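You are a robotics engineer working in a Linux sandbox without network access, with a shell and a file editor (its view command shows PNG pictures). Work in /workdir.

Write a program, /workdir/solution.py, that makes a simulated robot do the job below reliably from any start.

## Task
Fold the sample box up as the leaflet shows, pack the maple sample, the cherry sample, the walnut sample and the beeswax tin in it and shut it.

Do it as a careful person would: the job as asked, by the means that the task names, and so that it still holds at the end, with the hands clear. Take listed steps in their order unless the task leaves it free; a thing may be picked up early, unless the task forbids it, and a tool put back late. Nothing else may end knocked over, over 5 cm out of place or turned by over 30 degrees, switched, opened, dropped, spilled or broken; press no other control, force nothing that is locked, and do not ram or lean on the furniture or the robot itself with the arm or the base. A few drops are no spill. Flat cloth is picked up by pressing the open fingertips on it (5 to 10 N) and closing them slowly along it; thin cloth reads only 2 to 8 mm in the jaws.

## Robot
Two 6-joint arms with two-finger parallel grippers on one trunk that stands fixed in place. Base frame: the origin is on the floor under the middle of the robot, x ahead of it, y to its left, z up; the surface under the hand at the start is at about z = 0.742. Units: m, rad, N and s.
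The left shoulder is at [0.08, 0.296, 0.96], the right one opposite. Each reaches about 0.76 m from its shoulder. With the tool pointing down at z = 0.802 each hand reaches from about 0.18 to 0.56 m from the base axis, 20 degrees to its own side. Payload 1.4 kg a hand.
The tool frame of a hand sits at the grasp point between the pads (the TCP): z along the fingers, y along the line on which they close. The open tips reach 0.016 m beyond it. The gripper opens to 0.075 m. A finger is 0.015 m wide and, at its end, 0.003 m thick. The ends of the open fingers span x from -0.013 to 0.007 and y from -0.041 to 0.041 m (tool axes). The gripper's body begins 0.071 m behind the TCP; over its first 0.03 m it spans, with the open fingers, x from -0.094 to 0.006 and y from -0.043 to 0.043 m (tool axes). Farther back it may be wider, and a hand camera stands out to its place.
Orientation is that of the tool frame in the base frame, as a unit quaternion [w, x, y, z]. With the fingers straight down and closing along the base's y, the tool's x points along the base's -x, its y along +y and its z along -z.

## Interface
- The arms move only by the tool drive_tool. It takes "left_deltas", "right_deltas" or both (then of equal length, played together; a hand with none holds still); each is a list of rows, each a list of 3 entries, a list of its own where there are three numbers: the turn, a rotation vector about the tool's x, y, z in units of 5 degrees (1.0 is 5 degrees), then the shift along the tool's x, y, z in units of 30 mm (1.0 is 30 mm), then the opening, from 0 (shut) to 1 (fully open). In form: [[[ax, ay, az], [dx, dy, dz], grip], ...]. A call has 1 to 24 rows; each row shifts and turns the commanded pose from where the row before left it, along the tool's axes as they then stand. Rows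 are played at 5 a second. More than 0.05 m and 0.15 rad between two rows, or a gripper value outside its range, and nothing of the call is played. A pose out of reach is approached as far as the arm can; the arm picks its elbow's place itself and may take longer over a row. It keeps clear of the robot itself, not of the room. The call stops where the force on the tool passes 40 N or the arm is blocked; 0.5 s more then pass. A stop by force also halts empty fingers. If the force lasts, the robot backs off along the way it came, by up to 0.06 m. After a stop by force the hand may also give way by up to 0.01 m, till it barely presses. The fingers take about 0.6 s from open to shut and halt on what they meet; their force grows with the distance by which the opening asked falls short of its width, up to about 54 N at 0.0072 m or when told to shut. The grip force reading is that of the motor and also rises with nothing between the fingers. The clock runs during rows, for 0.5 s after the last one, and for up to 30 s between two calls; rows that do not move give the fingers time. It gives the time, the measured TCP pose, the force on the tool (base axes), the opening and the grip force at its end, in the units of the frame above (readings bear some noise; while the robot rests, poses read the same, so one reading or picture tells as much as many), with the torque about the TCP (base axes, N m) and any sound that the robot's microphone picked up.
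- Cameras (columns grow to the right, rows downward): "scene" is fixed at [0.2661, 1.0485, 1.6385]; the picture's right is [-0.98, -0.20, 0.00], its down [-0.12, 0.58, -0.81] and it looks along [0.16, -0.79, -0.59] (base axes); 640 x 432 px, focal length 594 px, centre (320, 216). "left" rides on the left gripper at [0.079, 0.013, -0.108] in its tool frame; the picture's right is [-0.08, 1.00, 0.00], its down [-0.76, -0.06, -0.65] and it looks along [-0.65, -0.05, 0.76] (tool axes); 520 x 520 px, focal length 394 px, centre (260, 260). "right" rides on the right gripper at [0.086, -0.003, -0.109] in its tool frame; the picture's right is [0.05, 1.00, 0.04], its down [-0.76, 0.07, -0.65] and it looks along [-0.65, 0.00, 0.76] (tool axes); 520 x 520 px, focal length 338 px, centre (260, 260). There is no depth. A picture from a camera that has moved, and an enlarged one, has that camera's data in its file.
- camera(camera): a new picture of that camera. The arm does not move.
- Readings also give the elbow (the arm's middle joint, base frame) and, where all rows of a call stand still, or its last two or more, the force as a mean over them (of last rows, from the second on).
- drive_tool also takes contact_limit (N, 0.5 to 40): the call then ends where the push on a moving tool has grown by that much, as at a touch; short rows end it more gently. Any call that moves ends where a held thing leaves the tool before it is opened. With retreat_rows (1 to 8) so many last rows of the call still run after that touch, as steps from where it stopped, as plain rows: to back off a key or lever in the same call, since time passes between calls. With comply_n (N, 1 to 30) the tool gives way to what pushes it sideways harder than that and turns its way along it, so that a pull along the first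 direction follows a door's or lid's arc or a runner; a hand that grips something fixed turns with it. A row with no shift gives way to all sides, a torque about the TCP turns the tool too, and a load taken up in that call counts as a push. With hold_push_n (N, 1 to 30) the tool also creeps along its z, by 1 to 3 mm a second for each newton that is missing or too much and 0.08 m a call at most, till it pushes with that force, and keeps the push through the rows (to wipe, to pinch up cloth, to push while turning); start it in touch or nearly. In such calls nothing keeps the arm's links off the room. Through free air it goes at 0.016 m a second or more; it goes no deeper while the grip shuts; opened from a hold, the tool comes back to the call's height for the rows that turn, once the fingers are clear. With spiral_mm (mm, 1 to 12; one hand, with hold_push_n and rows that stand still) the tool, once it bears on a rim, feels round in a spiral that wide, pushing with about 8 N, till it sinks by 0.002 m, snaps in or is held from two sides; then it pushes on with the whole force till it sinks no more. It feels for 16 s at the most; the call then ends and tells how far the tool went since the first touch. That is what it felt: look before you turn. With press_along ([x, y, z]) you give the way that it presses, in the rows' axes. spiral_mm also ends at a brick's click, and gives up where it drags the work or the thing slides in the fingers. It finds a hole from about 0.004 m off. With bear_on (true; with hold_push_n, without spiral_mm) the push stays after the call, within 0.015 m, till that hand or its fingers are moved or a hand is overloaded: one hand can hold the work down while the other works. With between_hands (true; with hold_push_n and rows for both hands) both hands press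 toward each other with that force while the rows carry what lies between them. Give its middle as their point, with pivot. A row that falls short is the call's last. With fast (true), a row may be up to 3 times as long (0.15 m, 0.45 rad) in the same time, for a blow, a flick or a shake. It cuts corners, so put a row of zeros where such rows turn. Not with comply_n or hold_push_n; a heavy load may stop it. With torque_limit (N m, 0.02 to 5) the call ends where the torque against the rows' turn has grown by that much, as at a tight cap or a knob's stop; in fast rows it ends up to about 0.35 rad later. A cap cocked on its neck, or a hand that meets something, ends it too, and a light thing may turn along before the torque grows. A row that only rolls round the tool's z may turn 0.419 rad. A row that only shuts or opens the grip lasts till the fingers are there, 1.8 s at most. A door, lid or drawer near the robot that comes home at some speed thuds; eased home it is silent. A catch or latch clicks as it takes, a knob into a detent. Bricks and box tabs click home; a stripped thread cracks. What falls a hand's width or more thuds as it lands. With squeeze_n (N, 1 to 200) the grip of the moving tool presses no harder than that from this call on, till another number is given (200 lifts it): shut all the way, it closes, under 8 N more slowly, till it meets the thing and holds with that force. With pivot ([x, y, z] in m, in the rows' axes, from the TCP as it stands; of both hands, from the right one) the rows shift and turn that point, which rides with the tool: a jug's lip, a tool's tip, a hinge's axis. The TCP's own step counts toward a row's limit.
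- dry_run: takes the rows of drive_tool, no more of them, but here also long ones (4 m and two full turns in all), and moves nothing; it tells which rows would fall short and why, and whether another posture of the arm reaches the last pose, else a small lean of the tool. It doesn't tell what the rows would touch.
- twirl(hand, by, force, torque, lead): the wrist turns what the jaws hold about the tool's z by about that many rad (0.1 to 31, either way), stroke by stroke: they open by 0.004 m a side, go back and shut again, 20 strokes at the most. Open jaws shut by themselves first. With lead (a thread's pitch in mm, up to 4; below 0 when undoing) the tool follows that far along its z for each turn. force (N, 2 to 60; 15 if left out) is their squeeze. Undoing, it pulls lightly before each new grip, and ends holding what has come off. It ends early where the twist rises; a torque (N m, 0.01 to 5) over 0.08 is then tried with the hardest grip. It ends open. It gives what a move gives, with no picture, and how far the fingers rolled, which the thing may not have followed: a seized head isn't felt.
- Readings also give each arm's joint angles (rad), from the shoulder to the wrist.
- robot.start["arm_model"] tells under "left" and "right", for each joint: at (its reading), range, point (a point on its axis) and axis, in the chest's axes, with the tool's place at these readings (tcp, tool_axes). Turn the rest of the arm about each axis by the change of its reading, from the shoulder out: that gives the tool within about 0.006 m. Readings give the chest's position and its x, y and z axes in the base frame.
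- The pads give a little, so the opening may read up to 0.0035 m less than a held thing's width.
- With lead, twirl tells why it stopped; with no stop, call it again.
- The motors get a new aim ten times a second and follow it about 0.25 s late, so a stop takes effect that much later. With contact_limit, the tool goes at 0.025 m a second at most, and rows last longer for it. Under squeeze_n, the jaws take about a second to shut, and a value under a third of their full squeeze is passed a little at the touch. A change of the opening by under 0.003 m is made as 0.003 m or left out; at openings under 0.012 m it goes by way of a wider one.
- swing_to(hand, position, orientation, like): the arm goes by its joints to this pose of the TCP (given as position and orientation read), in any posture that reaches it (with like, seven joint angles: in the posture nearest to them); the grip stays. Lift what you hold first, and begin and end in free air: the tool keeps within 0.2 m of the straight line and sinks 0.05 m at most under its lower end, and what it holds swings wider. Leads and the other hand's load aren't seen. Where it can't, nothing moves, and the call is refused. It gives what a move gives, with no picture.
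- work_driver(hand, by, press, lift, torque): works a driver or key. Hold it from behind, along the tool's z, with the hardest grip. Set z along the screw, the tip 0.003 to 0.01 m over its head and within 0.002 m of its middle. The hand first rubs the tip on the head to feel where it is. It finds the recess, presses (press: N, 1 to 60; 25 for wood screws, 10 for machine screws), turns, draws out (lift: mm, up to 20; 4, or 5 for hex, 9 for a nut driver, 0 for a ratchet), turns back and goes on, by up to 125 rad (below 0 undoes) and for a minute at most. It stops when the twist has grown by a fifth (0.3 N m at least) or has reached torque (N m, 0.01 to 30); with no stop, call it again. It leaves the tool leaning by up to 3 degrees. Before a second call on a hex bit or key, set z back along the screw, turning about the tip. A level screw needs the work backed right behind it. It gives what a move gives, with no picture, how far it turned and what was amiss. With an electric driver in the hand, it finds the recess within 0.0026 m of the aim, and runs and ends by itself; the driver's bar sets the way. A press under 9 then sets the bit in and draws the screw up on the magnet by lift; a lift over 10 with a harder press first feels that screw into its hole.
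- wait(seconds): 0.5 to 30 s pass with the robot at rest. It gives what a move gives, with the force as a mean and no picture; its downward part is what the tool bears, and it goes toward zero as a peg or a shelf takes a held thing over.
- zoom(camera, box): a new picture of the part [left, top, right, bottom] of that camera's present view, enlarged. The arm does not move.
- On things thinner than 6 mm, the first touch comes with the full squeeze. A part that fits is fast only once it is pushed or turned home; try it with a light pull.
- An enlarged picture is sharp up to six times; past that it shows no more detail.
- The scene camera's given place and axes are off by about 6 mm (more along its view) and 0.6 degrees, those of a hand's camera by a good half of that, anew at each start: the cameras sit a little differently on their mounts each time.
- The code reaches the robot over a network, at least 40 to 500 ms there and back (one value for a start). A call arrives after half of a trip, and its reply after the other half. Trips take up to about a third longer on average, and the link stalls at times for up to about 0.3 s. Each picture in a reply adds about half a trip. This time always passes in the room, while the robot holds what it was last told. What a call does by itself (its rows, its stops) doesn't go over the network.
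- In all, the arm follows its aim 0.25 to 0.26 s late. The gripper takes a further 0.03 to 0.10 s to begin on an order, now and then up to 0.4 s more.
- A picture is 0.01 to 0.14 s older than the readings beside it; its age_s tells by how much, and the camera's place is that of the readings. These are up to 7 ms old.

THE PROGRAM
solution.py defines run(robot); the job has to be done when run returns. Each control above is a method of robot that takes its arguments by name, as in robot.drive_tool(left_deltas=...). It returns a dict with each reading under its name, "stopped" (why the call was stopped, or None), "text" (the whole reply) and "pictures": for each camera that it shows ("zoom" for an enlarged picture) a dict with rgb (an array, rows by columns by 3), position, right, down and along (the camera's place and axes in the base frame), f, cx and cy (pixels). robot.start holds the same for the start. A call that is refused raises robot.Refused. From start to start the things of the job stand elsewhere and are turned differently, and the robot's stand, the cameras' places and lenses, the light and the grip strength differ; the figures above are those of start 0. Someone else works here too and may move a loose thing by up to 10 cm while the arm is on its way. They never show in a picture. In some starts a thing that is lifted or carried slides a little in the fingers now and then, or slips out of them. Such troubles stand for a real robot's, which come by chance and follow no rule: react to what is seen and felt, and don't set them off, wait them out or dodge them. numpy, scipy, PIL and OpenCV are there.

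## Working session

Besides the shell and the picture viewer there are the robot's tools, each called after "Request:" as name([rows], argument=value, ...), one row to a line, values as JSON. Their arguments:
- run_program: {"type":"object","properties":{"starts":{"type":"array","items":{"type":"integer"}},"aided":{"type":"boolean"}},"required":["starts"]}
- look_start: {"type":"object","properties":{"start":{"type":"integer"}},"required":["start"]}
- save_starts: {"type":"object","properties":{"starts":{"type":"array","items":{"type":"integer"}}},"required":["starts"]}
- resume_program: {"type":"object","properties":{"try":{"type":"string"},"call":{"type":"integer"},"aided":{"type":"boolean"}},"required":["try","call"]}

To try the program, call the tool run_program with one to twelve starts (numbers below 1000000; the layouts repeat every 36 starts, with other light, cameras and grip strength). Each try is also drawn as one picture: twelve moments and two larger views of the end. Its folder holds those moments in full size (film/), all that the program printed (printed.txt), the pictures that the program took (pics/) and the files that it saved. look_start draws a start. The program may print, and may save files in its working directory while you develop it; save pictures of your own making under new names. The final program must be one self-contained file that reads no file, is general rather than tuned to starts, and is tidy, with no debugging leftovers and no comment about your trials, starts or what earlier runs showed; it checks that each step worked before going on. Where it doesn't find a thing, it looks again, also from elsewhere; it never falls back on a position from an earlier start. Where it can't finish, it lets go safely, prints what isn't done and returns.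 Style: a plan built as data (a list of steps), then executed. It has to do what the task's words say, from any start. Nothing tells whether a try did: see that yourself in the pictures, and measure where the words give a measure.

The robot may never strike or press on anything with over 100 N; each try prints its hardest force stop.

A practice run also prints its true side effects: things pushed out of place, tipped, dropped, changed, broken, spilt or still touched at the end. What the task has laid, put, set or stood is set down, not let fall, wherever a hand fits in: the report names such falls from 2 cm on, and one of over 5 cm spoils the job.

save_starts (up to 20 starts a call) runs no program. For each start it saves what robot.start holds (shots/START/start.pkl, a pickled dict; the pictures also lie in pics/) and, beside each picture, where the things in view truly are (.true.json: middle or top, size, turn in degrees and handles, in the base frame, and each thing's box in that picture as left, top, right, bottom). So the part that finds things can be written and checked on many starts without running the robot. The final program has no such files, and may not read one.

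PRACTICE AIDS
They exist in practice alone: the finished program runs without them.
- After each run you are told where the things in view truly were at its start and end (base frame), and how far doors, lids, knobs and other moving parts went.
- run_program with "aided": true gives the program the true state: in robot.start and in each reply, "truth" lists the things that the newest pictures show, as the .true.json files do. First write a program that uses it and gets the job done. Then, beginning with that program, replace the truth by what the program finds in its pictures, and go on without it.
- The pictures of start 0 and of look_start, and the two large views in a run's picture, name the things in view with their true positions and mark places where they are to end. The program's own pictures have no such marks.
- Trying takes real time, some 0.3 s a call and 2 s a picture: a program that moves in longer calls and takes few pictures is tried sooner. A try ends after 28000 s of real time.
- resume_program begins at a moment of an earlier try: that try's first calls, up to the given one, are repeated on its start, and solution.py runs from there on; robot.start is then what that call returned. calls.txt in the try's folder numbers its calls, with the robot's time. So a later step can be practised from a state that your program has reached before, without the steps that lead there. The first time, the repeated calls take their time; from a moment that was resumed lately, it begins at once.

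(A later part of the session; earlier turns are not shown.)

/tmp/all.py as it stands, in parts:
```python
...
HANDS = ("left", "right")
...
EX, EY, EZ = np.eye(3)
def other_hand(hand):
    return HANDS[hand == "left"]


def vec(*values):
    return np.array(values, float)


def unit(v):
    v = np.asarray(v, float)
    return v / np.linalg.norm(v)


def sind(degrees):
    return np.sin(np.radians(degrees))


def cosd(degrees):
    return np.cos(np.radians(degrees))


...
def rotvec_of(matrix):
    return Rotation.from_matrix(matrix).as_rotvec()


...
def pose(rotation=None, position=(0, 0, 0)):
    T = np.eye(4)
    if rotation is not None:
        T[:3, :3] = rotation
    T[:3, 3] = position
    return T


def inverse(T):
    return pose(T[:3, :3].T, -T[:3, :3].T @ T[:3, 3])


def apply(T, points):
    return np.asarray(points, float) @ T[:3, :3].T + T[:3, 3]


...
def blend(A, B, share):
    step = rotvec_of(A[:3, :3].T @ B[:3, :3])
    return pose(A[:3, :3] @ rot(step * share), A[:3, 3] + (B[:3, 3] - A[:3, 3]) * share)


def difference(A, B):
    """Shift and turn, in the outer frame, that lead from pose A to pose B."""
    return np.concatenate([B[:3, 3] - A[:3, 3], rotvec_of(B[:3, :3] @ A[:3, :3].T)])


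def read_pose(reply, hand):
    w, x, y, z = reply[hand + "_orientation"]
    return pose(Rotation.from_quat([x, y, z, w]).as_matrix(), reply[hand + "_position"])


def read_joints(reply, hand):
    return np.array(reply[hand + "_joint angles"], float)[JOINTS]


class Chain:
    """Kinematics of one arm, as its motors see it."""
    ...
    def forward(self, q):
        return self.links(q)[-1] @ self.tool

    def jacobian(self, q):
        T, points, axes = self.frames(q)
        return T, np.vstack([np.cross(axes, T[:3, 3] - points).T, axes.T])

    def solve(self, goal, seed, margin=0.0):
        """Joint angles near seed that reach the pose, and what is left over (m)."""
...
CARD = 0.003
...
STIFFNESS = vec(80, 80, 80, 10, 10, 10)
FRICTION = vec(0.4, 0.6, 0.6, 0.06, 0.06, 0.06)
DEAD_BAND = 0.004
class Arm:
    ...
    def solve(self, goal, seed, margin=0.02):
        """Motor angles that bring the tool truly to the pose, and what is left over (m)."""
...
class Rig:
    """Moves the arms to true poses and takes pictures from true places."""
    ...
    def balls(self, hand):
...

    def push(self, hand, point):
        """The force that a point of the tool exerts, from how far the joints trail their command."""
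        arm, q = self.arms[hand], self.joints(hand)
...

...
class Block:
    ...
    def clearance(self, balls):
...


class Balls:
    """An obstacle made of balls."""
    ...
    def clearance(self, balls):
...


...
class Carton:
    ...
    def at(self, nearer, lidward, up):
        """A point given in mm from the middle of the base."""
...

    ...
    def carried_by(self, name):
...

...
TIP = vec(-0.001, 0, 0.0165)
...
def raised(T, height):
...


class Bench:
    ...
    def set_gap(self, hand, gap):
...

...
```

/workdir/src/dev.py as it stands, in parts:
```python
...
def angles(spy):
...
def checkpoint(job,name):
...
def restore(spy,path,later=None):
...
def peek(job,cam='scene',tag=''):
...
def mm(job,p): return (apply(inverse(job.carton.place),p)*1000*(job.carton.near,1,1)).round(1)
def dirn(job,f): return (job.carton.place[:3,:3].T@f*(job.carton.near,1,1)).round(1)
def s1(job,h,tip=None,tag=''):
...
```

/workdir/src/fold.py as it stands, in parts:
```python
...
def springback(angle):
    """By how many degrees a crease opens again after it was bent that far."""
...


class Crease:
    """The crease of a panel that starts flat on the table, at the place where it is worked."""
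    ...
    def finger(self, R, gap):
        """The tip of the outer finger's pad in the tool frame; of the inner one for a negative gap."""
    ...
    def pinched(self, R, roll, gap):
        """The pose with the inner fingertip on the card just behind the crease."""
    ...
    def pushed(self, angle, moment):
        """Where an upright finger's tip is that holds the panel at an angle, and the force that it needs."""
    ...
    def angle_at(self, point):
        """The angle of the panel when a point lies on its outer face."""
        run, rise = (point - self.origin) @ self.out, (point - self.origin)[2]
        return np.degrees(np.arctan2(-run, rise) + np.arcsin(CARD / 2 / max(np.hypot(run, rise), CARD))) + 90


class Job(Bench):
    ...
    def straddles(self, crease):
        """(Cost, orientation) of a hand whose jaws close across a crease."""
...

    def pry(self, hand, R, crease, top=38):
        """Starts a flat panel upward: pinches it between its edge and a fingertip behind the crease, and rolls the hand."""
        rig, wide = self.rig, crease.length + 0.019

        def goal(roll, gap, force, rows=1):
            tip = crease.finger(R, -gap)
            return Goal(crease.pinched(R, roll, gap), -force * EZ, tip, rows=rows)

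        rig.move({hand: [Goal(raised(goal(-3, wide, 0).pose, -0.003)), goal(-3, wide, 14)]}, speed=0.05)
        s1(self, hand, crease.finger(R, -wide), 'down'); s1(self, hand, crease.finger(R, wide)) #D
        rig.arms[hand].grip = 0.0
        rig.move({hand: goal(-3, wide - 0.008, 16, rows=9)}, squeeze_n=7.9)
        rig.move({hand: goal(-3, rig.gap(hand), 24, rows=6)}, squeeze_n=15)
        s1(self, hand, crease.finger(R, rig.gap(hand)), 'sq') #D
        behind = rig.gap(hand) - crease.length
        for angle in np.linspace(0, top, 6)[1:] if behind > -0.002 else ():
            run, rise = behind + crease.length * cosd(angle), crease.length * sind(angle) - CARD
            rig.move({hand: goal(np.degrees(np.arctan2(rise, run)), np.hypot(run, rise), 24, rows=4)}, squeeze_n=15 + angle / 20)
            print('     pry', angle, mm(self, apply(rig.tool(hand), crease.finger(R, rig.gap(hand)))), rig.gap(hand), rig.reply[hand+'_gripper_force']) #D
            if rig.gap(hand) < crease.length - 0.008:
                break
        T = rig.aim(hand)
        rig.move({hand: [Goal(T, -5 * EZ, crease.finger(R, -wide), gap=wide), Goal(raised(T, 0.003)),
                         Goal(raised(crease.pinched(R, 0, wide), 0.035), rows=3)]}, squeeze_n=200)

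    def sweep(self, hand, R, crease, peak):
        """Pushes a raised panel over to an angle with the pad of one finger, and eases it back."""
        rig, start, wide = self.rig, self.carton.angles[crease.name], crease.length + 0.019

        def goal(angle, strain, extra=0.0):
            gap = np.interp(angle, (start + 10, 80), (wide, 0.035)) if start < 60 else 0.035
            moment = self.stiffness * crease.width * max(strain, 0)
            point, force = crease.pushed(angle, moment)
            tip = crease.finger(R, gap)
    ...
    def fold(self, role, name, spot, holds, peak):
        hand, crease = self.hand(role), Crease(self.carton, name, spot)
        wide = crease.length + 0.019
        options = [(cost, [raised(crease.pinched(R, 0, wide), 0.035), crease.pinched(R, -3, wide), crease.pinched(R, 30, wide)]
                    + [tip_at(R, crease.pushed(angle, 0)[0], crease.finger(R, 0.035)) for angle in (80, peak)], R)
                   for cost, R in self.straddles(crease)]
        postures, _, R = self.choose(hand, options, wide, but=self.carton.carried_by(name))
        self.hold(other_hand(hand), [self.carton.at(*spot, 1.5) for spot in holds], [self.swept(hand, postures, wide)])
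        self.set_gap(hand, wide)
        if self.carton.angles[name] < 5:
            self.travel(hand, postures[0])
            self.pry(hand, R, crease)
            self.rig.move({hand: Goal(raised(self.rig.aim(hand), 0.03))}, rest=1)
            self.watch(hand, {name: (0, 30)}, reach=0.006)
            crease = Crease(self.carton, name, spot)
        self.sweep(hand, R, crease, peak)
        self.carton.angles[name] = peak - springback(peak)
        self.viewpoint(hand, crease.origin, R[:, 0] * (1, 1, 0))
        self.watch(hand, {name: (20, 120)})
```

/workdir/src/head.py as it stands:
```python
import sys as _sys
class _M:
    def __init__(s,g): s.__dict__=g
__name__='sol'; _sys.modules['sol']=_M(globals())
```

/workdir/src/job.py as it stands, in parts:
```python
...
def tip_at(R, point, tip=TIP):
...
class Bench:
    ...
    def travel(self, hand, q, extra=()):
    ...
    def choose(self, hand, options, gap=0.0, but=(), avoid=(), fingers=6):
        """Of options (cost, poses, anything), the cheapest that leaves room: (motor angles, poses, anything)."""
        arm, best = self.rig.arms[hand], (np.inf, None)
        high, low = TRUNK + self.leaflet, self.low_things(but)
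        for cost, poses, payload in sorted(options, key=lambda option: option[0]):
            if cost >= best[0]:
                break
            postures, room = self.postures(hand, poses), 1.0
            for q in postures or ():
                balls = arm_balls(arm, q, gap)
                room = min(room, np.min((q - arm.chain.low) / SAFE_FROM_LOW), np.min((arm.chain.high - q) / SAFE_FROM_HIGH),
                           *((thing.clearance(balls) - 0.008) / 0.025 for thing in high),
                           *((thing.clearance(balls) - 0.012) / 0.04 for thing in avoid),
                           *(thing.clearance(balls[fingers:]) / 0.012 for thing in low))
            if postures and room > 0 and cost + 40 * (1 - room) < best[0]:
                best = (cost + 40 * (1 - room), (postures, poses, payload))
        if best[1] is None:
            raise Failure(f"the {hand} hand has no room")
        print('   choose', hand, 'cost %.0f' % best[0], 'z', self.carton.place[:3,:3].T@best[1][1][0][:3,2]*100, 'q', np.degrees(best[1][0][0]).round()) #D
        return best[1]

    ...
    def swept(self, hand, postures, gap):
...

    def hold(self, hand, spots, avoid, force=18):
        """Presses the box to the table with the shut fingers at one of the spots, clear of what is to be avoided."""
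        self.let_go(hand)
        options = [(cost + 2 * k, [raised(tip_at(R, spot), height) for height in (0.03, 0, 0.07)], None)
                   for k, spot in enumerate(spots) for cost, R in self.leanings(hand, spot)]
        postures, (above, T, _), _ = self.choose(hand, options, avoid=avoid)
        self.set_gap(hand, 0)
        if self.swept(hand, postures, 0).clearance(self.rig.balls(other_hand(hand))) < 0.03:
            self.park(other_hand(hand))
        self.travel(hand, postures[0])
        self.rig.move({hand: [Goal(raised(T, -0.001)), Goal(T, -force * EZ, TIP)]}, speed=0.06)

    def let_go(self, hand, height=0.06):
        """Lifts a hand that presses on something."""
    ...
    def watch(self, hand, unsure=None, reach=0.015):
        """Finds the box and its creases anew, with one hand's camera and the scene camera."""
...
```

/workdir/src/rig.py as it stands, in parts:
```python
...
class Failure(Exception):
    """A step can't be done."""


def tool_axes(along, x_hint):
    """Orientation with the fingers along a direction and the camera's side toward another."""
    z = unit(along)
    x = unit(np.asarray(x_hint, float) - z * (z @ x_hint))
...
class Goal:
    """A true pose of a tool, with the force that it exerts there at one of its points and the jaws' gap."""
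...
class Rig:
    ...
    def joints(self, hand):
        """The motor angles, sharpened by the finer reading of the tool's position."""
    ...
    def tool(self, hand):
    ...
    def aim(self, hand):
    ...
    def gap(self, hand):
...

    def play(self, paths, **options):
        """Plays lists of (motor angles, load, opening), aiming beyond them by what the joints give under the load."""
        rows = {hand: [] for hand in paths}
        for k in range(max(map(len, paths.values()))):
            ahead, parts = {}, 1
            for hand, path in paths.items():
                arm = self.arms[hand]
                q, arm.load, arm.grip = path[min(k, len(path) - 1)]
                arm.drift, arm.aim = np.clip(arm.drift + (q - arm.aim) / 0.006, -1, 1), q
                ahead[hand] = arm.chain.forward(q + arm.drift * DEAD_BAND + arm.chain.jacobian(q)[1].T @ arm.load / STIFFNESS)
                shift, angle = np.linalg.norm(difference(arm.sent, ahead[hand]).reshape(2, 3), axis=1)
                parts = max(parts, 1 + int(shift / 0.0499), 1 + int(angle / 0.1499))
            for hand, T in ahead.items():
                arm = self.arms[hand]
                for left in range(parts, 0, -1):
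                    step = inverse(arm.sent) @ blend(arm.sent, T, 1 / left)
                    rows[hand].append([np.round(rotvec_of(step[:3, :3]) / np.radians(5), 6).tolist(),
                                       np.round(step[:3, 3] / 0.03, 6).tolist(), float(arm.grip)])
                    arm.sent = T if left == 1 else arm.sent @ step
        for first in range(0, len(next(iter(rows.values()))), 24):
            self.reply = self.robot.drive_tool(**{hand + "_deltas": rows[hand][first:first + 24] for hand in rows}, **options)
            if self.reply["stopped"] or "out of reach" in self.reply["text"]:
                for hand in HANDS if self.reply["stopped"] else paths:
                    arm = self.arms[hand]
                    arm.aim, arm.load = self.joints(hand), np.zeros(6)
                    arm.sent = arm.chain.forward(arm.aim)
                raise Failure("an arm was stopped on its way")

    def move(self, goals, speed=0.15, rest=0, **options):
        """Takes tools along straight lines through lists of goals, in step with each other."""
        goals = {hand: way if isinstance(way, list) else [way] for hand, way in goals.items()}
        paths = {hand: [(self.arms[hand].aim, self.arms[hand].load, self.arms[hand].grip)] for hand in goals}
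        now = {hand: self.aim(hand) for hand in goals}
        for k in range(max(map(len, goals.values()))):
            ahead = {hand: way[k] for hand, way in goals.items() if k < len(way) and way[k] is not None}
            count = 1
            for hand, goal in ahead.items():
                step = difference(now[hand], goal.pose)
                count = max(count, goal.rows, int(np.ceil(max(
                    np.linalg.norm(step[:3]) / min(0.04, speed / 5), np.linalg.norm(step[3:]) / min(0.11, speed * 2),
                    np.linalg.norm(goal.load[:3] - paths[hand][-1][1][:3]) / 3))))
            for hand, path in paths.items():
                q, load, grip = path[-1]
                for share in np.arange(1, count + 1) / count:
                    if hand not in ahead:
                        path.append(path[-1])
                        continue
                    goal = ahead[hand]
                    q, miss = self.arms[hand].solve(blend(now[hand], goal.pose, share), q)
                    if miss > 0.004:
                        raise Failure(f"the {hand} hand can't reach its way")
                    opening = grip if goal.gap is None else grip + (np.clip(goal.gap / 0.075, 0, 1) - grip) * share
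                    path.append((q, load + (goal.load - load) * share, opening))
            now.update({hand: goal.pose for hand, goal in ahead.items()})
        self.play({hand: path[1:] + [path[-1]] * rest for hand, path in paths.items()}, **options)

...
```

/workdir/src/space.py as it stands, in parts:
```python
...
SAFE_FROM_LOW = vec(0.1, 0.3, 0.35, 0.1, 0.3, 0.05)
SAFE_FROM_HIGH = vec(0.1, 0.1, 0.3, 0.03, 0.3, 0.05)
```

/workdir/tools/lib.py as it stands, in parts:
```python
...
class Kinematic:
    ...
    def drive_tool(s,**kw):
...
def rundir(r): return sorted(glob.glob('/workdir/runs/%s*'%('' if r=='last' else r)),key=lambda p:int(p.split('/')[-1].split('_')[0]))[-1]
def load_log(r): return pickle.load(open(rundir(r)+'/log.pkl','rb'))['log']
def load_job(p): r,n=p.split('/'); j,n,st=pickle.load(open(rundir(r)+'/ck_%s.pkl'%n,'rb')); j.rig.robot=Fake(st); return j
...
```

```bash
cd /workdir
cat > /tmp/t.py <<'E'
exec(open('/workdir/tools/lib.py').read())
for run in ('036','037'):
  D=pickle.load(open(rundir(run)+'/log.pkl','rb')); L=D['log']; ch={h:Chain(D['start'],h) for h in HANDS}
  vals=[]
  for e in L:
    if e['kind']=='move':
        r=e['r']; o=[]
        for h in HANDS:
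            q=read_joints(r,h); T,J=ch[h].jacobian(q); T=read_pose(r,h)
            f=np.concatenate([r[h+'_force'],r[h+'_wrist_torque']])
            d=difference(T,e['sent'][h]); 
            w=-np.linalg.solve(J.T,STIFFNESS*(ch[h].solve(e['sent'][h],q)[0]-q))
            o+= [np.linalg.norm((d+J@(J.T@f/STIFFNESS))[:3])*1000,np.linalg.norm((w-f)[:3])]
        vals.append((e['n'],*o))
  v=np.array(vals); g=v[v[:,0]<98]
  print(run,len(g),np.percentile(g[:,[1,3]],[50,90,99,100]),np.percentile(g[:,[2,4]],[50,90,99,100]))
  print(v[(v[:,0]>=90)&(v[:,0]<101)].round(1))
E
python3 /tmp/t.py
```

```text
036 49 [ 8.48 23.82 51.54 56.04] [  4.27  10.47 155.39 244.93]
[]
037 37 [ 8.06 20.61 55.95 95.75] [  4.64   7.97 179.85 244.48]
[[ 90.   24.4   0.7   7.1   3.4]
 [ 91.   14.9   2.7   5.9   4.6]
 [ 92.    9.3   3.    8.5   4.7]
 [ 93.    5.6   1.3   6.9   4.7]
 [ 94.    8.4   2.7   7.5   3.8]
 [ 95.   27.9   2.9   6.8   4. ]
 [ 96.   20.5   1.3   5.4   3.1]
 [ 97.    6.6   1.8  10.8   4. ]
 [ 98.   99.7  32.7  72.9  18.2]
 [ 99.   75.9  83.3  77.8  18.8]
 [100.   71.5 110.3  78.5  18.5]]
```

```bash
cd /workdir && cat > /tmp/t.py <<'E'
exec(open('/workdir/tools/lib.py').read())
R=[]
for run in ('036','037'):
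  D=pickle.load(open(rundir(run)+'/log.pkl','rb')); L=D['log']; ch={h:Chain(D['start'],h) for h in HANDS}
  vals=[]
  for e in L:
    if e['kind']=='move':
        r=e['r']; o=[]
        for h in HANDS:
            q=read_joints(r,h); T,J=ch[h].jacobian(q); T=read_pose(r,h)
            f=np.concatenate([r[h+'_force'],r[h+'_wrist_torque']])
            trail=STIFFNESS*(ch[h].solve(e['sent'][h],q)[0]-q); felt=-J.T@f
            C=J.T@np.diag(np.repeat([1.5,.05],3)**2)@J+np.diag(FRICTION**2)
            W=np.linalg.inv(C)
            o+=[(trail-felt)@W@(trail-felt),felt@W@felt]
            if e['n']<98 and np.linalg.cond(J)<60: R.append(np.linalg.solve(J.T,trail-felt))
            if e['n']<98 and o[-2]-o[-1]>15: print(e['n'],h,q,trail,felt)
        vals.append((e['n'],*o))
  v=np.array(vals); g=v[v[:,0]<98]
  print(run,len(g),np.percentile(g[:,[1,3]]-g[:,[2,4]],[50,90,99,100]))
  print(v[(v[:,0]>=96)&(v[:,0]<101)].round(1))
print(np.std(R,axis=0),np.mean(R,axis=0))
E
python3 /tmp/t.py
```

```text
45 right [0.3  1.16 0.82 1.16 1.56 0.73] [ 0.16  2.09 -3.24  0.21  0.01  0.04] [-0.02 -0.47 -1.14 -1.12 -0.03  0.21]
46 left [0.43 0.98 1.31 0.9  1.54 0.  ] [ 4.77 -1.71 19.96 -0.5  -0.44  0.64] [ 1.79  7.5   5.32  1.14 -0.65  0.23]
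46 right [0.33 0.92 1.42 0.77 1.58 0.77] [ 4.27 -8.11 31.83 -0.4   0.04  0.19] [ 1.32  6.71  5.19  1.5  -0.01 -0.12]
49 right [-0.29 -0.71  2.21  1.2   1.58  0.01] [-1.12  0.64 -0.72  0.07 -0.11 -0.18] [-0.2   0.03  0.38  0.33  0.2  -0.07]
50 right [-0.29 -0.71  2.21  1.2   1.58  0.01] [-1.12  0.64 -0.72  0.07 -0.11 -0.18] [-0.22  0.05  0.22  0.19  0.21 -0.06]
53 right [-0.29 -0.71  2.21  1.2   1.58  0.01] [-1.12  0.64 -0.72  0.07 -0.11 -0.18] [-0.13  0.2   0.45  0.15  0.14 -0.06]
036 49 [   1.22   10.55 1035.87 2859.36]
[]
45 right [0.3  1.16 0.81 1.17 1.56 0.73] [ 0.32  1.53 -2.2   0.13 -0.01  0.06] [ 0.16  0.08 -0.37 -0.54 -0.09  0.11]
46 left [0.43 0.98 1.31 0.93 1.54 0.01] [ 4.58 -1.76 20.29 -0.53 -0.45  0.62] [ 1.5   7.5   5.14  0.89 -0.6   0.18]
46 right [0.33 0.93 1.42 0.81 1.57 0.77] [ 4.4  -8.06 32.07 -0.47  0.09  0.19] [ 1.56  7.17  5.83  1.8  -0.04 -0.17]
037 37 [   2.38    5.72 1514.25 2888.09]
[[  96.     5.8  152.1    2.4  109.8]
 [  97.     1.7  157.2    3.8   97.3]
 [  98.   172.1   15.6  105.3    1.9]
 [  99.   854.1    9.1  115.9    1.1]
 [ 100.  1136.1    6.7  111.6    2.4]]
[30.12 10.94  2.54  2.71  7.52  1.01] [-3.32 -0.96  0.43  0.18 -0.89  0.08]
```

```bash
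cd /workdir && python3 - <<'E'
s=open('src/rig.py').read()
a=s.index('    def play(self'); b=s.index('    def move(self')
s=s[:a]+'''    def cut_short(self, hand):
        """Whether the motors' effort shows that the robot has dropped the command that was sent."""
        arm, q = self.arms[hand], self.joints(hand)
        J = arm.chain.jacobian(q)[1]
        felt = -J.T @ np.concatenate([self.reply[hand + "_force"], self.reply[hand + "_wrist_torque"]])
        missing = STIFFNESS * (arm.chain.solve(arm.sent, q)[0] - q) - felt
        weights = np.linalg.inv(J.T * np.repeat((1.5, 0.05), 3) ** 2 @ J + np.diag(FRICTION ** 2))
        return missing @ weights @ missing > felt @ weights @ felt + 40

    def play(self, paths, **options):
        """Plays lists of (motor angles, load, opening), aiming beyond them by what the joints give under the load."""
        rows = {hand: [] for hand in paths}
        for k in range(max(map(len, paths.values()))):
            ahead, parts = {}, 1
            for hand, path in paths.items():
                arm = self.arms[hand]
                q, arm.load, arm.grip = path[min(k, len(path) - 1)]
                arm.drift, arm.aim = np.clip(arm.drift + (q - arm.aim) / 0.006, -1, 1), q
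                ahead[hand] = arm.chain.forward(q + arm.drift * DEAD_BAND + arm.chain.jacobian(q)[1].T @ arm.load / STIFFNESS)
                shift, angle = np.linalg.norm(difference(arm.sent, ahead[hand]).reshape(2, 3), axis=1)
                parts = max(parts, 1 + int(shift / 0.0499), 1 + int(angle / 0.1499))
            for hand, T in ahead.items():
                arm = self.arms[hand]
                for left in range(parts, 0, -1):
                    step = inverse(arm.sent) @ blend(arm.sent, T, 1 / left)
                    arm.sent = T if left == 1 else arm.sent @ step
                    rows[hand].append(([np.round(rotvec_of(step[:3, :3]) / np.radians(5), 6).tolist(),
                                        np.round(step[:3, 3] / 0.03, 6).tolist(), float(arm.grip)], arm.sent))
        for first in range(0, len(rows[hand]), 24):
            for hand in rows:
                options[hand + "_deltas"], sent = map(list, zip(*rows[hand][first:first + 24]))
                self.arms[hand].sent = sent[-1]
            self.reply = self.robot.drive_tool(**options)
            dropped = self.reply["stopped"] or any(map(self.cut_short, HANDS))
            if dropped or "out of reach" in self.reply["text"]:
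                for hand, arm in self.arms.items():
                    if dropped or hand + " hand out of reach" in self.reply["text"]:
                        arm.aim, arm.load = self.joints(hand), np.zeros(6)
                        arm.sent = arm.chain.forward(arm.aim)
                raise Halt("an arm was stopped on its way")

'''+s[b:]
s=s.replace('''    """A step can't be done."""
''','''    """A step can't be done."""


class Halt(Failure):
    """The robot has ended a move early."""
''')
open('src/rig.py','w').write(s)
s=open('src/fold.py').read()
a=s.index('        for angle in np.linspace(0, top, 6)'); b=s.index('    def sweep')
s=s[:a]+'''        try:
            for angle in np.linspace(0, top, 5)[1:] if behind > -0.002 else ():
                run, rise = behind + crease.length * cosd(angle), crease.length * sind(angle) - CARD
                rig.move({hand: goal(np.degrees(np.arctan2(rise, run)), np.hypot(run, rise), 24, rows=4)}, squeeze_n=15 + angle / 20)
                print('     pry', angle, mm(self, apply(rig.tool(hand), crease.finger(R, rig.gap(hand)))), rig.gap(hand), rig.reply[hand+'_gripper_force']) #D
                if rig.gap(hand) < crease.length - 0.008:
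                    break
            rig.move({hand: Goal(rig.aim(hand), -5 * EZ, crease.finger(R, -wide), gap=wide)}, squeeze_n=200)
        except Halt:
            self.set_gap(hand, wide)
        rig.move({hand: [Goal(raised(rig.aim(hand), 0.003)), Goal(raised(crease.pinched(R, 0, wide), 0.065), rows=3)]}, rest=1)

'''+s[b:]
s=s.replace("top=38","top=30").replace("""            self.rig.move({hand: Goal(raised(self.rig.aim(hand), 0.03))}, rest=1)
""","")
open('src/fold.py','w').write(s)
s=open('src/space.py').read()
s=s.replace("SAFE_FROM_HIGH = vec(0.1, 0.1, 0.3, 0.03, 0.3, 0.05)","SAFE_FROM_HIGH = vec(0.1, 0.1, 0.3, 0.06, 0.3, 0.05)")
open('src/space.py','w').write(s)
E
cat > exp/a3.py <<'E'
def main(spy):
    job=restore(spy,'037/ready')
    job.fold('front','near side',(0,-30),[(0,40),(-40,60),(0,110)],145); checkpoint(job,'ns')
    job.fold('front','far side',(0,-40),[(0,40),(20,60),(0,110)],145); checkpoint(job,'fs')
E
./mk a3
```

```text
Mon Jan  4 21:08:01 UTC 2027
```

Request:
resume_program(try="037_start12", call=86, aided=true)

```text
start 12: the program ran to its end; ended at 358 s after 48 calls; force stops 0; side effects: sample box is still touched; picture: runs/038_start12/film.png
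truly, at the start (base frame, m): sample box middle [0.47, 0.077, 0.736], turned -169.0 degrees; maple sample middle [0.347, 0.424, 0.743], turned 20.0 degrees; sample box inside top [0.47, 0.075, 0.737], turned -169.0 degrees; cherry sample middle [0.718, 0.369, 0.743], turned -112.0 degrees; walnut sample middle [0.46, 0.465, 0.743], turned 63.0 degrees; beeswax tin middle [0.41, -0.308, 0.743], turned -160.0 degrees; sample box right front ear middle [0.33, 0.159, 0.736], turned to -0.0 degrees (shut 90.0, open 0.0); sample box right back ear middle [0.37, -0.051, 0.736], turned to 0.0 degrees (shut 90.0, open 0.0); sample box right side middle [0.35, 0.054, 0.736], turned to 0.0 degrees (shut 90.0, open 0.0); sample box inner wall middle [0.439, 0.238, 0.736], turned to -0.0 degrees (shut 90.0, open 0.0); sample box wall top middle [0.444, 0.21, 0.736], turned to -0.0 degrees (shut 90.0, open 0.0); sample box front wall middle [0.45, 0.182, 0.736], turned to -0.0 degrees (shut 90.0, open 0.0); sample box right lid wing middle [0.4, -0.153, 0.736], turned to 0.0 degrees (shut 90.0, open 0.0); sample box back wall middle [0.49, -0.029, 0.736], turned to -0.0 degrees (shut 90.0, open 0.0); sample box lid middle [0.509, -0.129, 0.736], turned to 0.0 degrees (shut 90.0, open 0.0); sample box left front ear middle [0.57, 0.205, 0.736], turned to -0.0 degrees (shut 90.0, open 0.0)
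truly, at the end (base frame, m): sample box middle [0.414, 0.071, 0.736], turned 178.0 degrees; maple sample middle [0.347, 0.424, 0.743], turned 20.0 degrees; sample box inside top [0.414, 0.069, 0.737], turned 178.0 degrees; cherry sample middle [0.718, 0.369, 0.743], turned -112.0 degrees; walnut sample middle [0.46, 0.465, 0.743], turned 63.0 degrees; sample box back wall middle [0.41, -0.036, 0.736], turned to 0.0 degrees (shut 90.0, open 0.0); sample box right back ear middle [0.288, -0.031, 0.74], turned to 0.7 degrees (shut 90.0, open 0.0); sample box right side middle [0.292, 0.076, 0.74], turned to 8.7 degrees (shut 90.0, open 0.0); sample box lid middle [0.406, -0.138, 0.736], turned to -0.0 degrees (shut 90.0, open 0.0); sample box left back ear middle [0.532, -0.041, 0.736], turned to 0.6 degrees (shut 90.0, open 0.0); sample box left side middle [0.536, 0.066, 0.736], turned to 0.0 degrees (shut 90.0, open 0.0); sample box front wall middle [0.418, 0.178, 0.736], turned to 0.1 degrees (shut 90.0, open 0.0); sample box right front ear middle [0.297, 0.183, 0.74], turned to -0.1 degrees (shut 90.0, open 0.0); sample box wall top middle [0.419, 0.207, 0.736], turned to -0.1 degrees (shut 90.0, open 0.0); sample box left lid wing middle [0.518, -0.146, 0.736], turned to 0.1 degrees (shut 90.0, open 0.0); sample box left front ear middle [0.54, 0.174, 0.736], turned to 0.1 degrees (shut 90.0, open 0.0)
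truly, parts that move: sample box right front ear turns from 90 (shut) to 0 (open) degrees: -0 at the start, -0.1 to -0 on the way, -0.1 at the end; sample box right back ear turns from 90 (shut) to 0 (open) degrees: 0 at the start, 0 to 2 on the way, 0.7 at the end; sample box right side turns from 90 (shut) to 0 (open) degrees: 0 at the start, 0 to 29 on the way, 8.7 at the end; sample box inner wall turns from 90 (shut) to 0 (open) degrees: -0 at the start, -0.1 to -0 on the way, -0.1 at the end; sample box wall top turns from 90 (shut) to 0 (open) degrees: -0 at the start, -0.1 to -0 on the way, -0.1 at the end; sample box front wall turns from 90 (shut) to 0 (open) degrees: -0 at the start, -0 to 0.2 on the way, 0.1 at the end; sample box right lid wing turns from 90 (shut) to 0 (open) degrees: 0 at the start, 0 to 0.1 on the way, 0.1 at the end; sample box back wall turns from 90 (shut) to 0 (open) degrees: -0 at the start, -0 to 3.2 on the way, 0 at the end
 l aim [-84.1 -40.   34.6] is [-33.7 -45.8  14.5] F [-2.6  0.1 -1.2] push [ 0.1 -0.1  0.9] g36.5
    145 is 180 ff [ 3.8 -0.  -5.5] l aim [-67.8 -40.   22.5] is [-22.6 -48.8   1.6] F [-8.1  1.7  0.2] push [-0.2  0.1 -1.6] g36.5
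  [130] peak: rbe=0.7 rs=8.7 box [0.414, 0.071, 0.736] 178.0 tilt 0
   choose left cost 10 z [ -0.1  34.2 -94. ] q [ 14.  50.  53.  77.  69. 102.]
  [134] watch fs=5(0.0)[36/60] fit 385/472 moved [ 2. -1.] -0.1 err [ 4. -1.  0.] tilt 0
CHECKPOINT fs call 134 clock 356.9
................................................................................................................................................................................................................................................................................................................................................................................................................................................................................................................................................................................................................................................................................................................................................................................................................................................................................................................................................................................................................................................................................................................................................................................................................................................................................................................................................................................................................................................................................................................................................................................................................................................................................................................................................................................................................................................................................................................................................................................................................................................................................
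```

```bash
cd /workdir && ./out 60
```

```text
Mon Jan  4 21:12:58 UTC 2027
/workdir/runs/038_start12
   choose left cost 0 z [   0.    0. -100.] q [ 47.  29. 115.  40.  89. -41.]
   choose right cost 34 z [  4.2 -64.1 -76.6] q [19. 49. 95. 26. 50. 31.]
    down l aim [ 86.5 -30.    1.5] is [ 88.2 -30.5  -0.4] F [ 0.1  0.4 12.9] push [  0.1  -0.  -13.6] g70.2
     l aim [156.4 -30.   -2.2] is [158.1 -30.7  -3.8] F [ 0.1  0.4 12.9] push [  4.2   0.5 -12.5] g70.2
    sq l aim [144.5 -30.   -1.5] is [148.4 -30.9  -2.7] F [ 3.3 -0.1 25.1] push [  6.    0.6 -23.2] g57.4
     pry 7.5 [146.7 -29.7   3.7] 0.0572 14.9
     pry 15.0 [145.3 -29.1  10. ] 0.0568 13.3
     pry 22.5 [142.5 -28.5  16.2] 0.0561 10.2
     pry 30.0 [138.9 -28.5  20. ] 0.0473 14.8
  [101] watch ns=6(6.9)[77/77] fit 367/408 moved [3. 1.] -0.6 err [5. 1. 0.] tilt 0
    45 is 25 ff [-2.4  0.   0.4] l aim [133.4 -30.   20.9] is [138.9 -32.3  18.4] F [ 3.9 -0.8 -1.6] push [-3.2  0.3  1.9] g53.7
    83 is 110 ff [-3.2  0.   0.4] l aim [104.  -30.   36.5] is [ 83.8 -23.9  38.4] F [1.  0.7 1.6] push [-0.4  0.1  0.6] g35.2
    114 is 146 ff [-5.4  0.  -2.4] l aim [ 82.8 -30.   34.4] is [ 45.8 -19.3  36.1] F [ 1.2 -0.1  1.9] push [-0.2  0.2 -0.2] g35.2
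    145 is 166 ff [-3.8  0.  -5.5] l aim [ 67.2 -30.   22.4] is [ 39.2 -21.9  15.9] F [ 2.5 -1.9  1. ] push [0.2 0.3 0.1] g35.2
  [107] peak: lbe=0.7 rbe=0.8 rs=8.7 box [0.414, 0.071, 0.736] 178.0 tilt 0
   choose left cost 10 z [  0.4 -34.2 -94. ] q [ 45.  31.  84.  84. 102. -41.]
  [111] watch ns=9(8.7)[66/66] fit 504/552 moved [15.  2.] -4.6 err [6. 1. 0.] tilt 0
CHECKPOINT ns call 111 clock 292.4
   choose left cost 3 z [   0.    0. -100.] q [ 16.  70.  40.  74.  89. 104.]
   choose right cost 21 z [-48.3 -13.  -86.6] q [ 56.  39. 110.   8. 110. -80.]
    down l aim [-86.5 -40.    1.5] is [-86.1 -41.4   6.6] F [-0.1 -0.1 16.4] push [  0.3   0.6 -15. ] g69.7
     l aim [-156.4  -40.    -2.2] is [-156.   -40.4    3.3] F [-0.1 -0.1 16.4] push [ -3.7   0.5 -15.4] g69.7
    sq l aim [-124.4  -40.    -0.5] is [-136.7  -40.8    0.6] F [-3.1 -0.1 23.2] push [ -2.5   0.  -23.2] g33.4
  [124] watch fs=1(-0.0)[37/37] fit 331/367 moved [-4. -1.] -0.1 err [ 2. -0.  0.] tilt 0
    41 is 32 ff [ 2.3 -0.   0.4] l aim [-135.6  -40.    18.5] is [-115.9  -40.6   10.2] F [-2.4  0.4 -0.6] push [0.1 0.  1.2] g54.3
    81 is 121 ff [ 3.1 -0.   0.5] l aim [-106.6  -40.    36.2] is [-81.7 -40.6  27.4] F [-2.9  0.3 -0.9] push [ 0.3 -0.1  1.5] g36.5
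    113 is 168 ff [ 5.4 -0.  -2.3] l aim [-84.1 -40.   34.6] is [-33.7 -45.8  14.5] F [-2.6  0.1 -1.2] push [ 0.1 -0.1  0.9] g36.5
    145 is 180 ff [ 3.8 -0.  -5.5] l aim [-67.8 -40.   22.5] is [-22.6 -48.8   1.6] F [-8.1  1.7  0.2] push [-0.2  0.1 -1.6] g36.5
  [130] peak: rbe=0.7 rs=8.7 box [0.414, 0.071, 0.736] 178.0 tilt 0
   choose left cost 10 z [ -0.1  34.2 -94. ] q [ 14.  50.  53.  77.  69. 102.]
  [134] watch fs=5(0.0)[36/60] fit 385/472 moved [ 2. -1.] -0.1 err [ 4. -1.  0.] tilt 0
CHECKPOINT fs call 134 clock 356.9
```

View /workdir/runs/038_start12/film.png

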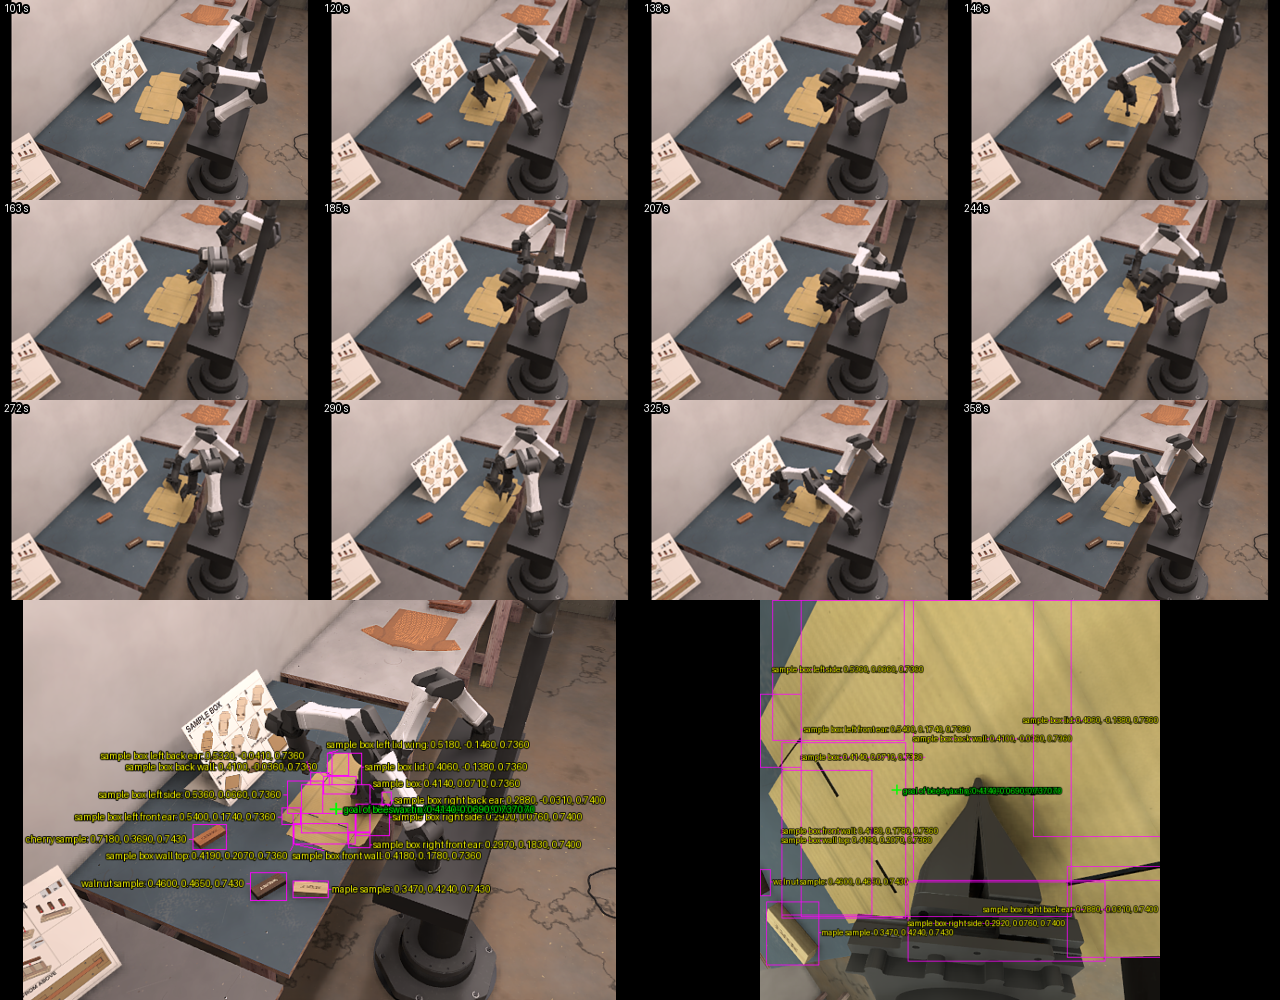

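```bash
cd /workdir && cat > /tmp/t.py <<'E'
exec(open('/workdir/tools/lib.py').read())
L=load_log('038'); j=load_job('038/ns')
for e in L:
    if e['kind']=='move' and 112<=e['n']<=123:
        j.rig.reply=r=e['r']
        print(e['n'],r['clock'],*['%s tip%s F%s g%.0f q%s'%(h[0],mm(j,apply(j.rig.tool(h),TIP)),r[h+'_force'],r[h+'_finger_gap']*1000,np.degrees(read_joints(r,h)).round()) for h in HANDS],'clr %.0f'%(1000*Balls(j.rig.balls('left')).clearance(j.rig.balls('right'))))
E
python3 /tmp/t.py
```

```text
112 298.3 l tip[108.8 -52.2 172.7] F[-0.7, 2.5, -0.4] g39 q[ 45.  31.  84.  84. 102. -41.] r tip[  7.6 113.8  62.5] F[-0.8, -0.4, -2.1] g0 q[19. 45. 94. 31. 50. 32.] clr 105
113 308.4 l tip[ 213.3 -271.4  258.9] F[-0.7, -0.8, 0.8] g39 q[-17. -41. 126.  68.  90.   1.] r tip[  7.7 113.7  62.3] F[-0.7, 0.0, -0.7] g0 q[19. 45. 94. 31. 50. 32.] clr 439
114 314.0 l tip[ 213.3 -271.4  258.9] F[1.6, -0.5, 1.4] g39 q[-17. -41. 126.  68.  90.   1.] r tip[19.7 60.8 31.7] F[0.5, 0.3, 0.1] g0 q[ 56.  39. 110.   8. 109. -80.] clr 243
115 316.8 l tip[ 213.3 -271.4  258.9] F[-0.1, -1.2, 0.8] g39 q[-17. -41. 126.  68.  90.   1.] r tip[23.3 63.5 -2.2] F[0.2, 0.3, 17.1] g0 q[ 56.  44. 111.   3. 109. -80.] clr 256
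116 318.3 l tip[ 213.7 -271.8  258.6] F[0.0, 0.0, -0.5] g70 q[-17. -40. 126.  68.  90.   0.] r tip[23.4 63.2 -2. ] F[1.1, 1.3, 16.8] g0 q[ 56.  44. 111.   3. 109. -80.] clr 243
117 322.4 l tip[-120.9  -39.2   34.7] F[0.1, -0.9, 0.2] g70 q[ 17.  70.  40.  74.  89. 104.] r tip[23.3 63.3 -2.1] F[-0.2, 1.0, 17.6] g0 q[ 56.  44. 111.   3. 109. -80.] clr 120
118 325.1 l tip[-121.3  -41.5    4.9] F[0.1, 0.1, 16.4] g70 q[ 16.  79.  29.  79.  89. 103.] r tip[23.2 63.  -2.2] F[0.7, -0.1, 15.9] g0 q[ 56.  44. 111.   3. 109. -80.] clr 116
119 328.1 l tip[-120.1  -41.5    3.2] F[5.5, -1.4, 16.6] g42 q[ 16.  77.  33.  76.  89. 103.] r tip[23.1 63.  -2.2] F[0.3, 1.1, 17.0] g0 q[ 56.  44. 111.   3. 109. -80.] clr 121
120 330.7 l tip[-120.   -40.8    0.6] F[3.1, 0.0, 23.2] g33 q[ 17.  72.  44.  68.  89. 104.] r tip[23.1 63.  -2.2] F[0.2, 0.8, 16.1] g0 q[ 56.  44. 111.   3. 109. -80.] clr 116
121 333.1 l tip[-103.9  -39.3    5.9] F[-8.1, 3.7, 7.2] g70 q[ 17.  71.  44.  72.  88. 103.] r tip[23.1 62.9 -2.1] F[-0.2, -0.4, 18.8] g0 q[ 56.  44. 111.   3. 109. -80.] clr 109
122 335.2 l tip[-119.9  -39.5   62.7] F[-2.3, 0.6, -1.6] g70 q[ 17.  69.  35.  80.  89. 104.] r tip[23.2 62.9 -2.1] F[-1.0, -0.3, 19.2] g0 q[ 56.  44. 111.   3. 109. -80.] clr 126
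```

```bash
cd /workdir && python3 - <<'E'
s=open('src/job.py').read()
s=s.replace("""            if postures and room > 0 and cost + 40 * (1 - room) < best[0]:
                best = (cost + 40 * (1 - room), (postures, poses, payload))
""","""            if postures and room > 0:
                cost += 40 * (1 - room) + 70 * max(0, 1.1 - min(q[2] for q in postures))
                best = min(best, (cost, (postures, poses, payload)), key=lambda option: option[0])
""")
s=s.replace("def hold(self, hand, spots, avoid, force=18):","def hold(self, hand, spots, avoid, force=25):")
s=s.replace("'q', np.degrees(best[1][0][0]).round()) #D","'q', np.degrees(best[1][0][0]).round(), 'min q3 %.0f' % np.degrees(min(q[2] for q in best[1][0]))) #D")
open('src/job.py','w').write(s)
s=open('src/fold.py').read()
a=s.index('    def pry(self')
s=s[:a]+'''    def pry(self, hand, R, crease):
        """Starts a flat panel upward: pinches it between its edge and a fingertip behind the crease, and rolls the hand."""
        rig, wide = self.rig, crease.length + 0.019

        def goal(roll, gap, force, rows=1):
            return Goal(crease.pinched(R, roll, gap), -force * EZ, crease.finger(R, -gap), rows=rows)

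        rig.move({hand: [Goal(raised(goal(-3, wide, 0).pose, height)) for height in (0.02, -0.003)] + [goal(-3, wide, 14)]}, speed=0.05)
        s1(self, hand, crease.finger(R, -wide), 'down'); s1(self, hand, crease.finger(R, wide)) #D
        rig.arms[hand].grip = 0.0
        try:
            rig.move({hand: goal(-3, wide - 0.008, 16, rows=9)}, squeeze_n=7.9)
            rig.move({hand: goal(-3, rig.gap(hand), 24, rows=6)}, squeeze_n=15)
            s1(self, hand, crease.finger(R, rig.gap(hand)), 'sq') #D
            if rig.gap(hand) > crease.length - 0.002:
                top = 23 if self.carton.angles[crease.name] < 4 else 36
                rig.move({hand: [goal(roll, rig.gap(hand), 24, rows=3) for roll in np.linspace(0, top, top // 5)]})
                print('     pry', top, mm(self, apply(rig.tool(hand), crease.finger(R, rig.gap(hand)))), rig.gap(hand), rig.reply[hand+'_gripper_force']) #D
            rig.move({hand: Goal(rig.aim(hand), -5 * EZ, crease.finger(R, -wide), gap=wide)}, squeeze_n=200)
        except Halt:
            print('     pry slipped') #D
            self.set_gap(hand, wide)
        rig.move({hand: [Goal(raised(rig.aim(hand), 0.003)), Goal(raised(crease.pinched(R, 0, wide), 0.065), rows=3)]}, rest=1)

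    def sweep(self, hand, R, crease, peak):
        """Pushes a raised panel over to an angle with the pad of one finger, and eases it back."""
        rig, start = self.rig, self.carton.angles[crease.name]
        wide, lift = max(0.035, crease.length * cosd(start) + 0.019), 0.005 * abs(R[2, 0]) * EZ

        def goal(angle, share=1.0, extra=0.0):
            gap = np.interp(angle, (start, max(80, start + 1)), (wide, 0.035))
            point, force = crease.pushed(angle, self.stiffness * crease.width * springback(max(angle, 90)))
            tip = crease.finger(R, gap)
            return Goal(tip_at(R, point + lift, tip), share * force + extra * unit(force), tip, gap)

        first = goal(start, 0)
        beside = pose(None, 0.007 * crease.out) @ first.pose
        rig.move({hand: [Goal(raised(beside, 0.03), gap=first.gap), Goal(beside), first]}, speed=0.06)
        angle, extra = start, 0.0
        if start < 60:
            rig.move({hand: [goal(angle) for angle in np.linspace(start, 60, 7)]}, speed=0.02)
            angle = 60
            s1(self, hand, crease.finger(R, rig.gap(hand)), '60') #D
        for _ in range(25):
            aim = min(angle + 10, peak)
            rig.move({hand: goal(aim, min(1, (aim - start) / springback(aim)), extra)}, speed=0.02)
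            tip = apply(rig.tool(hand), crease.finger(R, rig.gap(hand))) - lift
            angle = crease.angle_at(tip)
            print('     %.0f is %.0f r %.0f' % (aim, angle, 1000 * np.linalg.norm(np.cross(tip - crease.origin, crease.axis))), 'ff', dirn(self, rig.arms[hand].load[:3]), 'push', dirn(self, rig.push(hand, crease.finger(R, 0.035)))) #D
            if angle > min(peak - 1.5, aim + 18):
                break
            extra = np.clip(extra + np.interp(angle, (100, 140), (0.1, 0.3)) * (aim - angle), -2, 9)
        peek(self, hand, 'peak') #D
        rest = angle - springback(angle)
        back = [goal(step, max(0, 0.7 * (step - rest) / (angle - rest))) for step in np.linspace(angle, rest - 12, 8)]
        rig.move({hand: back + [Goal(raised(back[-1].pose, 0.045))]}, speed=0.05)
        self.carton.angles[crease.name] = rest

    def fold(self, role, name, spot, holds, peak, least):
        hand, crease = self.hand(role), Crease(self.carton, name, spot)
        wide = crease.length + 0.019
        options = [(cost, [raised(crease.pinched(R, 0, wide), 0.065), crease.pinched(R, -3, wide), crease.pinched(R, 36, wide)]
                    + [tip_at(R, crease.pushed(angle, 0)[0], crease.finger(R, 0.035)) for angle in (80, peak)], R)
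                   for cost, R in self.straddles(crease)]
        self.let_go(hand)
        postures, _, R = self.choose(hand, options, wide, but=self.carton.carried_by(name))
        self.hold(other_hand(hand), [self.carton.at(*spot, 1.5) for spot in holds], [self.swept(hand, postures, wide)])
        self.travel(hand, postures[0])
        self.watch(hand, reach=0.006)
        for _ in range(6):
            crease = Crease(self.carton, name, spot)
            if self.carton.angles[name] < 15:
                self.set_gap(hand, wide)
                self.pry(hand, R, crease)
                self.watch(hand, {name: (0, 40)}, reach=0.006)
            else:
                self.sweep(hand, R, crease, peak)
                self.rig.move({hand: Goal(raised(crease.pinched(R, 0, wide), 0.085))}, rest=1)
                self.watch(hand, {name: (10, 120)})
            if self.carton.angles[name] >= least:
                return
'''
s=s.replace('''        run, rise = (point - self.origin) @ self.out, (point - self.origin)[2]
''','''        run, rise = (point - self.origin) @ self.out, (point - self.origin)[2]
        if run > CARD / 2:
            return np.degrees(np.arccos(min(1, (run - CARD / 2) / self.length)))
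''').replace('"""The angle of the panel when a point lies on its outer face."""','"""The angle at which the panel is held by an upright finger with its tip at this point."""')
open('src/fold.py','w').write(s)
E
cat > exp/a3.py <<'E'
def main(spy):
    job=restore(spy,'037/ready')
    job.fold('front','near side',(0,-40),[(0,40),(-40,60),(0,70),(-70,70)],143,75); checkpoint(job,'ns')
    job.fold('front','far side',(0,-40),[(0,40),(20,60),(50,70)],143,75); checkpoint(job,'fs')
E
./mk a3
```

```text
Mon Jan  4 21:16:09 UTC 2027
```

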